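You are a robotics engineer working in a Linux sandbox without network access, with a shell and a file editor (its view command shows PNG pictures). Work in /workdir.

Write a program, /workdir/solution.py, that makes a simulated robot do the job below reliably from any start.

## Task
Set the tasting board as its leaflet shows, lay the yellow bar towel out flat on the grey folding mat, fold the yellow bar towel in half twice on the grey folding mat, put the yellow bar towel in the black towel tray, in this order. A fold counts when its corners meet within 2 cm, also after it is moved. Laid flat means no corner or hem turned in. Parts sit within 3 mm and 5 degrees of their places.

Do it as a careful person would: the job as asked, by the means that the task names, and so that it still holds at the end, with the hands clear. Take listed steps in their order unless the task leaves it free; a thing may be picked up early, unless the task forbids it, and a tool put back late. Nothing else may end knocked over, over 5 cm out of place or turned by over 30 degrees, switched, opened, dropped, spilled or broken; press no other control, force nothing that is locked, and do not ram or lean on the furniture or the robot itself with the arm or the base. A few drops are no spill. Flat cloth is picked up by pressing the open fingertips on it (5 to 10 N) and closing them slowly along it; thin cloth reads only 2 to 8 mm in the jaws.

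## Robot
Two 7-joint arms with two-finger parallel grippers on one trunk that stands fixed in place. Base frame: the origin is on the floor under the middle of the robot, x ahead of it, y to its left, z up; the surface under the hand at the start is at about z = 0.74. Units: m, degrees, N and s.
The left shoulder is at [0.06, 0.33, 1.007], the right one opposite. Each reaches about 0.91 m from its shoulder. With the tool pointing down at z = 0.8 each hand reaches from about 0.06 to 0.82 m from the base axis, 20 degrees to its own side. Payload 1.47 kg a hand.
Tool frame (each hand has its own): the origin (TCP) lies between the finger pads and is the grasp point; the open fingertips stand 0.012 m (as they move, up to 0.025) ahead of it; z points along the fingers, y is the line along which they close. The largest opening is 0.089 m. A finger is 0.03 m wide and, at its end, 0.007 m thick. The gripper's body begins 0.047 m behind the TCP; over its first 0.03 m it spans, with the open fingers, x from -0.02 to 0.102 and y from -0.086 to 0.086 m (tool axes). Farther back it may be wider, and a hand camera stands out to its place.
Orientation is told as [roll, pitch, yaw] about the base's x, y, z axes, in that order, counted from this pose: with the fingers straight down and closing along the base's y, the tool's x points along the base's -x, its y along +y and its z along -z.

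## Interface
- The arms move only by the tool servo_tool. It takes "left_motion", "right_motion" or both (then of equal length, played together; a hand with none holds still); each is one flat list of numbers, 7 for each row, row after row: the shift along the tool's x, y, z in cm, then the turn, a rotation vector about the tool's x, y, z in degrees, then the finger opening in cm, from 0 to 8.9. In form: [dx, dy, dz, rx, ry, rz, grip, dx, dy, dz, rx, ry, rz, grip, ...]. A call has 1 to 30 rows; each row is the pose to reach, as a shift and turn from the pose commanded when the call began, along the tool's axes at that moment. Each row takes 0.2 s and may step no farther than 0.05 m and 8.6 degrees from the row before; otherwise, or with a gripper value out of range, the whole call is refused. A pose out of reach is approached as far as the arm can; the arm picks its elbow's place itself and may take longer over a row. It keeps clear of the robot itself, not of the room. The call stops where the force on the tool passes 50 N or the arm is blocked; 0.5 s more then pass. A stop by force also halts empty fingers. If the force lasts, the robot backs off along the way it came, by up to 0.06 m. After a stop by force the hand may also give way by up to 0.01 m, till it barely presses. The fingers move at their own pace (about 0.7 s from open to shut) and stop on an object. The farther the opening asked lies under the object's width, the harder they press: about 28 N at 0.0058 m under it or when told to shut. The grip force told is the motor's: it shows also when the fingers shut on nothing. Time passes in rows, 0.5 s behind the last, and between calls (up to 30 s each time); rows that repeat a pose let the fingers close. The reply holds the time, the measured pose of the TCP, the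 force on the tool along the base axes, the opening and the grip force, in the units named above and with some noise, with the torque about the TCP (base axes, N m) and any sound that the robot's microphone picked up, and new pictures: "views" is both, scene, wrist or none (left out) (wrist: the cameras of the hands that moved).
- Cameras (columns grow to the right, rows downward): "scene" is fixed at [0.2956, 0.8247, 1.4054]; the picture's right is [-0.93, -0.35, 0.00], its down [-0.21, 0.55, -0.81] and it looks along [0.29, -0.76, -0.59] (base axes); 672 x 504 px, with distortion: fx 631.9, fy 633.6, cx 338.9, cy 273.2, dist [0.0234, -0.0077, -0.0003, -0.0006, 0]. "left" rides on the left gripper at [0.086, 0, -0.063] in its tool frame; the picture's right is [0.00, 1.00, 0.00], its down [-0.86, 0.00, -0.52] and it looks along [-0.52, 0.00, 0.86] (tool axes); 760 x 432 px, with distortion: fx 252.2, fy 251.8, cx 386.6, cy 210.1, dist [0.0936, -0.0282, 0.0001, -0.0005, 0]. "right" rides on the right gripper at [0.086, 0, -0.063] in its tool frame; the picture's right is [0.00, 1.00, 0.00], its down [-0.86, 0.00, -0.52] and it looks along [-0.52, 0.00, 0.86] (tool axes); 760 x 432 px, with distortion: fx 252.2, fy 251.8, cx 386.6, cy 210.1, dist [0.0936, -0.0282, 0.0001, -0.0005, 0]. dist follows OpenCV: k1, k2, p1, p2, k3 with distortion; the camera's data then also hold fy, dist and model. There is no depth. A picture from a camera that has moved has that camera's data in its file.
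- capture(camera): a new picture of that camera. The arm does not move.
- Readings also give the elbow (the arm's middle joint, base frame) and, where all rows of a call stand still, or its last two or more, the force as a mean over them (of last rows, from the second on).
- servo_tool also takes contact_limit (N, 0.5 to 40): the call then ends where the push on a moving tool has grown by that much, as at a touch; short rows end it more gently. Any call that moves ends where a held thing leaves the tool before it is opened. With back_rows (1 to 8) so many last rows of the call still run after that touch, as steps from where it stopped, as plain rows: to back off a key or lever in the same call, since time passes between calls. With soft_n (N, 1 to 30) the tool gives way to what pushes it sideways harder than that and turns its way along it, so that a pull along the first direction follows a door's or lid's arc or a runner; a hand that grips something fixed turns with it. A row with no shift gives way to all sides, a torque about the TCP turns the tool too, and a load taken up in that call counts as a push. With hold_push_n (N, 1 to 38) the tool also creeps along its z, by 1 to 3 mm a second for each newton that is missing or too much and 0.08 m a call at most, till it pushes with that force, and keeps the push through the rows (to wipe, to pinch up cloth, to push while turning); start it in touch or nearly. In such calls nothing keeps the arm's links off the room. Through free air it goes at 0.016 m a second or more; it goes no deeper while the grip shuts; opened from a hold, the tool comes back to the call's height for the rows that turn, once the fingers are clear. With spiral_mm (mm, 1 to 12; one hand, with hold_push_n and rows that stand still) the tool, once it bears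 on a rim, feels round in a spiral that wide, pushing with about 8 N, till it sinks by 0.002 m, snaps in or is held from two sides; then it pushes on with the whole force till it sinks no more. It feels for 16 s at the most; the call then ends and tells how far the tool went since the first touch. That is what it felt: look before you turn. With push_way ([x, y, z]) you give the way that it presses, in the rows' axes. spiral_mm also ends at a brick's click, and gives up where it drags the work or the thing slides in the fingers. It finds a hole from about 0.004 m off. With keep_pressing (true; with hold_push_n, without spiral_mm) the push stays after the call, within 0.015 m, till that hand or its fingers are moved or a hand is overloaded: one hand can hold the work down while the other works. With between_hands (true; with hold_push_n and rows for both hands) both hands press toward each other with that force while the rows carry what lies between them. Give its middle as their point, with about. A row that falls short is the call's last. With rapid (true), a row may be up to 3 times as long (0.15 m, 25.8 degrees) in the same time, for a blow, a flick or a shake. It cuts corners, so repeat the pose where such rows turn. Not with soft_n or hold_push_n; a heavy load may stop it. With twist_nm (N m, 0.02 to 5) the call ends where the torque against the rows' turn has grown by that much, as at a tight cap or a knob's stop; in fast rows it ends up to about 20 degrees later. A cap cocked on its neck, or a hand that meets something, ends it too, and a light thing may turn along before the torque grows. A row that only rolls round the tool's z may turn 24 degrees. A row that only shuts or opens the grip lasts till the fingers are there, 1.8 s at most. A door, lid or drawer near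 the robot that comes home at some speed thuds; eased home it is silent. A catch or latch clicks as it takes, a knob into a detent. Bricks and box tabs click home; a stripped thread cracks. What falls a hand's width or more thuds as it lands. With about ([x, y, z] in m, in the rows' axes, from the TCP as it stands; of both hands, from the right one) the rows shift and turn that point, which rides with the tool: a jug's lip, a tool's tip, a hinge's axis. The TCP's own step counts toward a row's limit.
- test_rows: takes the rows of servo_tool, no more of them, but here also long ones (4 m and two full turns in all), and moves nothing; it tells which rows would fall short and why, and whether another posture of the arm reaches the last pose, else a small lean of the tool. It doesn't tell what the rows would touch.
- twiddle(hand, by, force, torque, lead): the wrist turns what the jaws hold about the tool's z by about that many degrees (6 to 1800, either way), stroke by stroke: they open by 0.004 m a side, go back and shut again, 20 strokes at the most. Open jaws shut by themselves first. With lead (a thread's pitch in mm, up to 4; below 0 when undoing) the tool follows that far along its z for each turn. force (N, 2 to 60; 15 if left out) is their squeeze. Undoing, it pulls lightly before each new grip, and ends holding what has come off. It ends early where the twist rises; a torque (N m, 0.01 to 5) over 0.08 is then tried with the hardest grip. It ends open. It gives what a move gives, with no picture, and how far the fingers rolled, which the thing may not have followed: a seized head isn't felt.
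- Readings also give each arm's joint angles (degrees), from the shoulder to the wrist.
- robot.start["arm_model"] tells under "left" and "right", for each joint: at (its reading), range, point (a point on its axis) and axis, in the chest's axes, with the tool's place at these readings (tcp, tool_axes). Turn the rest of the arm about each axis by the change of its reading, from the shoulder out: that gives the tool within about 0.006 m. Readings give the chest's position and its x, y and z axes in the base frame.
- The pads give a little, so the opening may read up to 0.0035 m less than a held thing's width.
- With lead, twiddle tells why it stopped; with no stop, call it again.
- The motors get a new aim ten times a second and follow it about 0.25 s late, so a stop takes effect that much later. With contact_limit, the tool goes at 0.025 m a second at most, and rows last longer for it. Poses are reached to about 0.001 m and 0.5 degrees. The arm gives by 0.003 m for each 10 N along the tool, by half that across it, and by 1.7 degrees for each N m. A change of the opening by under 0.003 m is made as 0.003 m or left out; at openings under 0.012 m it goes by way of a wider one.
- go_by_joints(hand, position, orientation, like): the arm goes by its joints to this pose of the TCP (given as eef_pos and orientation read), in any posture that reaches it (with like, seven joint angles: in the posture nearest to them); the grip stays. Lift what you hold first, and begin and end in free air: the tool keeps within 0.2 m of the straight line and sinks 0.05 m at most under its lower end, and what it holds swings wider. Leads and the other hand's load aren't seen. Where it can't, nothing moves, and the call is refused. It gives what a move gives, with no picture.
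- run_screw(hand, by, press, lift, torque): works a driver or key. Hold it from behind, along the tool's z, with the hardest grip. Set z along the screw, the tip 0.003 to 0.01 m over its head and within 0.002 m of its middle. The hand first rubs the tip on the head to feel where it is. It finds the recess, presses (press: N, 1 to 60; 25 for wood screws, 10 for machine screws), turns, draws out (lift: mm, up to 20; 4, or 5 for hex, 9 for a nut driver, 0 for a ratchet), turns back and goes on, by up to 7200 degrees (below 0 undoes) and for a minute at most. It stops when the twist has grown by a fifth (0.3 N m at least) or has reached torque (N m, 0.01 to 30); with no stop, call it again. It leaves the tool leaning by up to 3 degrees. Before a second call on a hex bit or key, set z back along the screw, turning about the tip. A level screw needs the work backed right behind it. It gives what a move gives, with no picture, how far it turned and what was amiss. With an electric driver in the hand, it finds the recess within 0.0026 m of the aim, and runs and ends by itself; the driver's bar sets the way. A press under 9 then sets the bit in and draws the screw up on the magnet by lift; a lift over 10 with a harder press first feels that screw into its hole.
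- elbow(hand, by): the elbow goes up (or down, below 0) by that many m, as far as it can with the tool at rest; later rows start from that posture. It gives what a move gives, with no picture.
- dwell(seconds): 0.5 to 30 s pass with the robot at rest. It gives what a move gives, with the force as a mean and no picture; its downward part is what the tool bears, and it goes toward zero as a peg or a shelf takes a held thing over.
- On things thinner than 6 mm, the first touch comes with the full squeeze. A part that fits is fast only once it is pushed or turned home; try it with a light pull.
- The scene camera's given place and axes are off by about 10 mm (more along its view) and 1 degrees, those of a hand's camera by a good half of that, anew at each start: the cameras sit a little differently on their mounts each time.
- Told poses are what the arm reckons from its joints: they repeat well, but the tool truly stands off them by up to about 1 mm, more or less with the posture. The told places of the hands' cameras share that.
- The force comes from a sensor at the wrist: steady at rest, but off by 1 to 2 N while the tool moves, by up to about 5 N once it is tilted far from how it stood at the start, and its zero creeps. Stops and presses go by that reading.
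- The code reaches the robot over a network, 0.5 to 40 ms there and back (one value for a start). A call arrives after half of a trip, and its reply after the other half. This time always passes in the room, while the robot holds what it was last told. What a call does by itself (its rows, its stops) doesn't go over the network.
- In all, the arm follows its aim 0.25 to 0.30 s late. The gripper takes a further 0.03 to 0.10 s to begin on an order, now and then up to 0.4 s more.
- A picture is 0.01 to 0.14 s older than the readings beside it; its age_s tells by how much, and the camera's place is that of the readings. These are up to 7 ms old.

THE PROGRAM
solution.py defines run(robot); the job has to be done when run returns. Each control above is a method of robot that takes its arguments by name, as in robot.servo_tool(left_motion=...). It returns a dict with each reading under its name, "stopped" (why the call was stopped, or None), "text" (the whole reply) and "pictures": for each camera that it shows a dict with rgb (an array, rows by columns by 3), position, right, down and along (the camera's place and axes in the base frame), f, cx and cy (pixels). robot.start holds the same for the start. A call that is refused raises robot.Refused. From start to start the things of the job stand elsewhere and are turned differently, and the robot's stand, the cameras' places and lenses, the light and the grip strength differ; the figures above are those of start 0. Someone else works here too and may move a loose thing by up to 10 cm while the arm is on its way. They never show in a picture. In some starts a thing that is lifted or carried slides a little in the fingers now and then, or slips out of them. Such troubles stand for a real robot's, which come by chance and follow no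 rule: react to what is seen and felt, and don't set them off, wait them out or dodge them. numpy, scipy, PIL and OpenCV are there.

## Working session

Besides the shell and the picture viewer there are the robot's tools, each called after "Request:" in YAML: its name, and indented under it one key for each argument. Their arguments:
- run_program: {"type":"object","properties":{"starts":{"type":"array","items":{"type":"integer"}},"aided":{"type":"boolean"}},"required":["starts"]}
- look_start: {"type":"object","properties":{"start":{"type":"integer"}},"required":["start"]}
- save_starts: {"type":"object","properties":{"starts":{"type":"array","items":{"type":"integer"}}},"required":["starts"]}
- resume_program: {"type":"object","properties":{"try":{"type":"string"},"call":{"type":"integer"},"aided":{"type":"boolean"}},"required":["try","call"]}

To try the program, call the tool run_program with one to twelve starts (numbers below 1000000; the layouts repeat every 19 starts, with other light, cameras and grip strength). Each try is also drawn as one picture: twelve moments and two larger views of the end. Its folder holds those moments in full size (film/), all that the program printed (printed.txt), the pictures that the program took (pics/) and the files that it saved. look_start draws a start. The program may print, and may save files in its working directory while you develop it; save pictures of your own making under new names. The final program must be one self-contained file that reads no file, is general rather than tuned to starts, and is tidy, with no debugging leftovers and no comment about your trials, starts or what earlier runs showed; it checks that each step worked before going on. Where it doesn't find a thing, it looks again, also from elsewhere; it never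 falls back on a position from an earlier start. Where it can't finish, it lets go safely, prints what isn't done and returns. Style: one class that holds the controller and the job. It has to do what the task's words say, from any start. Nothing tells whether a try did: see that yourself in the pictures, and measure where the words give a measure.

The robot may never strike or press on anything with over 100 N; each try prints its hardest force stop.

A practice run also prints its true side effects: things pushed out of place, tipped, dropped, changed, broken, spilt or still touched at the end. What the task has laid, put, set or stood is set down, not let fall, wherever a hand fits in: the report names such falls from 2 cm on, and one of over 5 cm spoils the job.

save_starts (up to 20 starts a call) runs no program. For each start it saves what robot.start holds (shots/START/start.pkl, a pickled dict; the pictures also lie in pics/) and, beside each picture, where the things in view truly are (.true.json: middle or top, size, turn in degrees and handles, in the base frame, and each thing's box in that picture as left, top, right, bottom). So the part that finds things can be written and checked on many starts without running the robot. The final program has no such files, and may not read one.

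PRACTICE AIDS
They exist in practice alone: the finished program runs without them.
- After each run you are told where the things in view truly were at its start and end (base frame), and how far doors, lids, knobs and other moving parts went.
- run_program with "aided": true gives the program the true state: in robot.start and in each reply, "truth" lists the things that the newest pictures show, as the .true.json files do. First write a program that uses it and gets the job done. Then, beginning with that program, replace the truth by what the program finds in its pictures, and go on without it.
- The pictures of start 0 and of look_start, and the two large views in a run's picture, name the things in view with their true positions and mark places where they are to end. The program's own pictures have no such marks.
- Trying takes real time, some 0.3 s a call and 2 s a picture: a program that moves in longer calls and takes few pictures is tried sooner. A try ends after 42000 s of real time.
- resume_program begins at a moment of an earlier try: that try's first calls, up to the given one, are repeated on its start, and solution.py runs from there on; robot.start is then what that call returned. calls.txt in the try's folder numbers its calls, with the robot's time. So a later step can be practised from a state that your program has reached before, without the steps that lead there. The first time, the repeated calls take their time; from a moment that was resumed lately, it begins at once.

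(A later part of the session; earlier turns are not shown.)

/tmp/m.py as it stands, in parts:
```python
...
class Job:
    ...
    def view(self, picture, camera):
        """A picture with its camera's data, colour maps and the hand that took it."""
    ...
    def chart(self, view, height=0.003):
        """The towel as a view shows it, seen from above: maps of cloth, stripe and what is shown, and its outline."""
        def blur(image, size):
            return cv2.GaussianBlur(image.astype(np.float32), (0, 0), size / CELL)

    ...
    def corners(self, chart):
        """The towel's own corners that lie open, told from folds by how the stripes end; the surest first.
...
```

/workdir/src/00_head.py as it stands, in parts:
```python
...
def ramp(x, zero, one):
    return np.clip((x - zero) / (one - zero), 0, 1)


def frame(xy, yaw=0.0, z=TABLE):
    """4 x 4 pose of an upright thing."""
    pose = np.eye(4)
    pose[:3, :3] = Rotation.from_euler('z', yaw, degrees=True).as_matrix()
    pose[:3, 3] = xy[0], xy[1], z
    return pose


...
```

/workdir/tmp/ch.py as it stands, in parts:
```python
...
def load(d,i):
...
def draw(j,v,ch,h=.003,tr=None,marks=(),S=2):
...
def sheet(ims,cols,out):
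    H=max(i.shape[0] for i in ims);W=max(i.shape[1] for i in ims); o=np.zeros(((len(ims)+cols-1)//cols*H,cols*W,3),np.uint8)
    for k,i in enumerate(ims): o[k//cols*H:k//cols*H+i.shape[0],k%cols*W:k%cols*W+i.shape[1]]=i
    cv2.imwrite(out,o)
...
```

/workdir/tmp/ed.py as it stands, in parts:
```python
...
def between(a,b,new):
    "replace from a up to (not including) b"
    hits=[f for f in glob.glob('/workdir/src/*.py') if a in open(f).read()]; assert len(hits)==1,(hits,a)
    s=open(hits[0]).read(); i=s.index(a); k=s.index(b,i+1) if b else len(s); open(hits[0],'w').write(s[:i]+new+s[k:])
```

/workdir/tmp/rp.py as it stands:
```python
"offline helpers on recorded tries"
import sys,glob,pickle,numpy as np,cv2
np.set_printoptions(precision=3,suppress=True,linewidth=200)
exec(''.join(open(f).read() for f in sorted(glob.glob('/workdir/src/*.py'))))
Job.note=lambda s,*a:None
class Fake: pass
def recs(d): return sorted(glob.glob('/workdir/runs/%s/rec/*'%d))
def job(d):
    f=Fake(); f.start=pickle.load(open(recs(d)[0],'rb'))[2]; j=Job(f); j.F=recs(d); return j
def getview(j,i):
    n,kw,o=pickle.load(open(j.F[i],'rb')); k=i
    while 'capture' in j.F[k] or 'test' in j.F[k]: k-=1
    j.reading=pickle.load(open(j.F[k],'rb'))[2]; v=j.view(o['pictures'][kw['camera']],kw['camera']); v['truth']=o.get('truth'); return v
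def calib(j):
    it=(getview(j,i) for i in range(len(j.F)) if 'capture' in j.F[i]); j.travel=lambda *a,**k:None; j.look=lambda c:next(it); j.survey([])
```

View /workdir/tmp/o.png

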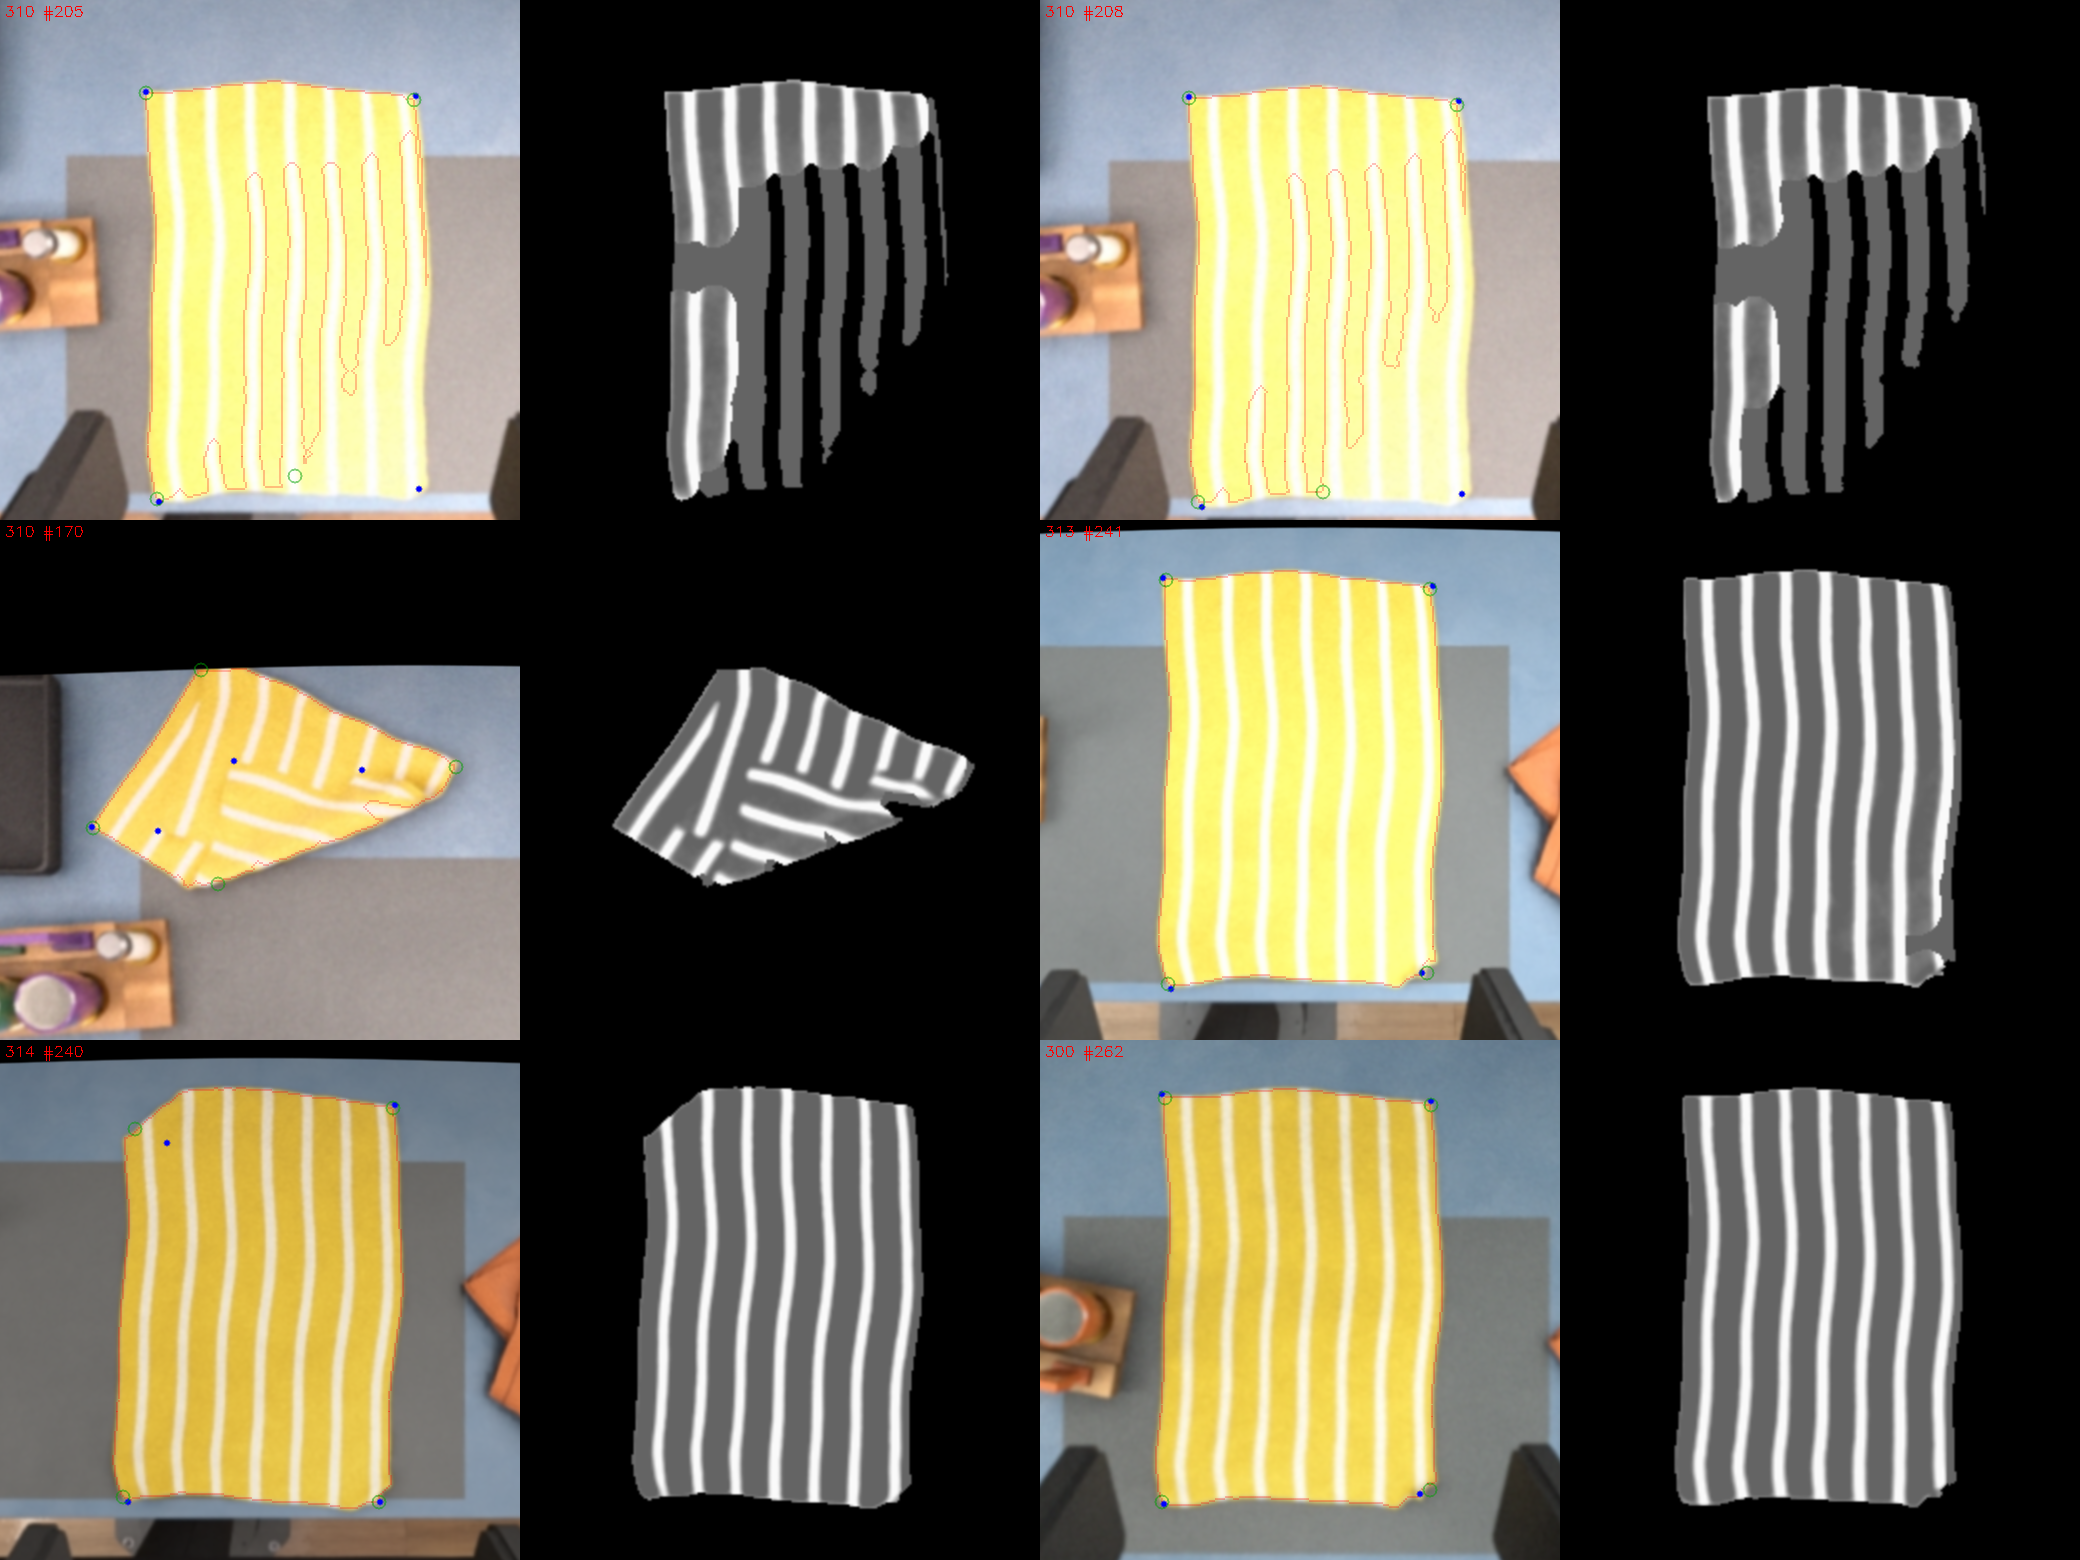

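```bash
cd /workdir; cat tmp/ds.py tmp/g4.py; ls shots | wc -l; ls runs | tr '\n' ' '; cat tmp/ed.py; df -h . | tail -1
```

```text
import sys; sys.path.insert(0,'/workdir/dev')
from ef import *
np.set_printoptions(precision=4,suppress=True,linewidth=200)
DS=sorted(glob.glob('/workdir/runs/01[67]_*'))
def load(d):
    C=[(f.split('/')[-1][7:-4],pickle.load(open(f,'rb'))) for f in sorted(glob.glob(d+'/cap_*'))]; T={}
    for n,c in C: T.update({t['name']:t for t in c['truth']})
    return C,T
from rp import *
import ds,time
j=Job.__new__(Job); j.mount={h:np.zeros(6) for h in HANDS}; j.parts={}; j.held=None
def draw(j,v,ch,cs,true=None,size=.5,label=''):
    m=ch['middle']; area=((m[0]-size/2,m[0]+size/2),(m[1]-size/2,m[1]+size/2)); cell=size/300
    im=j.level(v,v['rgb'],area,0.003,cell).astype(np.uint8)[:300,:300].copy()
    px=lambda p:(int((p[1]-area[1][0])/cell),int((p[0]-area[0][0])/cell))
    for p in ch['rim']: cv2.circle(im,px(p),0,(0,120,0),1)
    if true is not None:
        for p in true: cv2.circle(im,px(p),3,(0,0,255),1)
    for c in cs:
        cv2.line(im,px(c['tip']),px(c['tip']+.05*unit(c['long'])),(255,0,0),1); cv2.line(im,px(c['tip']),px(c['tip']+.025*unit(c['short'])),(255,0,255),1)
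    im=im[::-1,::-1,::-1].copy()
    for c in cs: q=px(c['tip']); cv2.putText(im,'%d'%(c['score']*99),(299-q[0],295-q[1]),0,.45,(0,0,0),1)
    cv2.putText(im,label,(4,14),0,.45,(0,0,255),1)
    return im
def sheet(ims,cols=5):
    ims=ims+[ims[0]*0]*(-len(ims)%cols); cv2.imwrite('a.png',np.vstack([np.hstack(ims[i:i+cols]) for i in range(0,len(ims),cols)]))
if __name__=='__main__':
  ims=[]
  for k,d in enumerate(ds.DS):
    C,T=ds.load(d); tw=T['yellow bar towel']; b=T['tasting board']; j.board=frame(b['centre'],b['yaw'])
    c=[c for n,c in C if n=='SR'][2]; j.reading=c['state']; v=j.view(c,'right')
    t=time.time(); ch=j.chart(v); t1=time.time(); cs=j.corners(ch)
    ims.append(draw(j,v,ch,cs,tw['own_corners'],.42,'%d %s'%(k,ch['whole'])))
  print(t1-t,time.time()-t1); sheet(ims)
19
002_start0 003_start0 004_start0 004_start19 004_start38 004_start57 005_start0 006_start100 006_start24 006_start43 006_start5 006_start62 006_start81 007_start4 007_start5 008_start12 008_start26 008_start31 008_start7 009_start12 009_start26 009_start31 009_start45 009_start50 009_start7 010_start35 010_start45 010_start7 010_start73 011_start102 011_start26 011_start45 011_start64 011_start7 011_start83 012_start83 013_start83 014_start83 015_start3 016_start190 016_start191 016_start192 016_start193 016_start194 016_start195 016_start196 016_start197 016_start198 016_start199 017_start200 017_start201 017_start202 017_start203 017_start204 017_start205 017_start206 017_start207 017_start208 018_start213 018_start217 018_start221 019_start221 019_start228 019_start229 019_start230 019_start231 019_start233 019_start234 019_start235 019_start243 020_start229 021_start213 022_start250 022_start251 022_start252 022_start253 022_start254 022_start255 023_start256 023_start257 023_start258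 023_start259 024_start257 025_start266 025_start272 025_start273 025_start275 025_start276 025_start281 026_start83 027_start83 028_start83 029_start83 030_start83 031_start83 032_start83 033_start83 034_start83 035_start83 036_start273 037_start273 038_start273 039_start273 040_start273 041_start300 041_start304 041_start308 041_start310 041_start313 041_start314 import glob
def rep(a,b):
    hits=[f for f in glob.glob('/workdir/src/*.py') if a in open(f).read()]
    assert len(hits)==1 and open(hits[0]).read().count(a)==1,(hits,a)
    s=open(hits[0]).read(); open(hits[0],'w').write(s.replace(a,b))
def between(a,b,new):
    "replace from a up to (not including) b"
    hits=[f for f in glob.glob('/workdir/src/*.py') if a in open(f).read()]; assert len(hits)==1,(hits,a)
    s=open(hits[0]).read(); i=s.index(a); k=s.index(b,i+1) if b else len(s); open(hits[0],'w').write(s[:i]+new+s[k:])
/dev/vda        252G  6.1G   76G   8% /
```

```bash
cd /workdir/tmp; cat > e1.py <<'E'
from ed import *
between("        yellow = ramp(blur((green - blue)","        core =","""        tint = blur((1.5 * green - 0.5 * red - blue) / (red + green + 20), 0.001) * (red > 0.9 * green) * shown
        yellow = ramp(tint / np.maximum(ndimage.maximum_filter(blur(tint, 0.003), 21), 0.11), 0.25, 0.75)
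""")
E
python e1.py; cat > t1.py <<'E'
from ch import *
import ds
ims=[]
def add(j,v,tr,lab,h=.003):
    ch=j.chart(v,h); cs=j.corners(ch)
    im=draw(j,v,ch,h,tr,[c['tip'] for c in cs[:3]],S=1).copy(); cv2.putText(im,lab+' '+' '.join('%d'%(c['score']*99) for c in cs[:4]),(4,16),0,.5,(0,0,255),1); ims.append(im)
for d,ix in (('041_start310',(205,170,180,183)),('041_start313',(241,207,215)),('041_start314',(240,180)),('041_start304',(175,223)),('041_start308',(172,193))):
    for i in ix: add(*load(d,i),d[-3:]+' %d'%i)
j=Job.__new__(Job); j.mount={h:np.zeros(6) for h in HANDS}; j.parts={}; j.held=None
for k,d in enumerate(ds.DS):
    C,T=ds.load(d); tw=T['yellow bar towel']; b=T['tasting board']; j.board=frame(b['centre'],b['yaw'])
    c=[c for n,c in C if n=='SR'][2]; j.reading=c['state']; v=j.view(c,'right'); add(j,v,np.array(tw['own_corners']),'ds%d'%k)
sheet(ims,4,'o.png')
E
python t1.py
```

```text
(no output)
```

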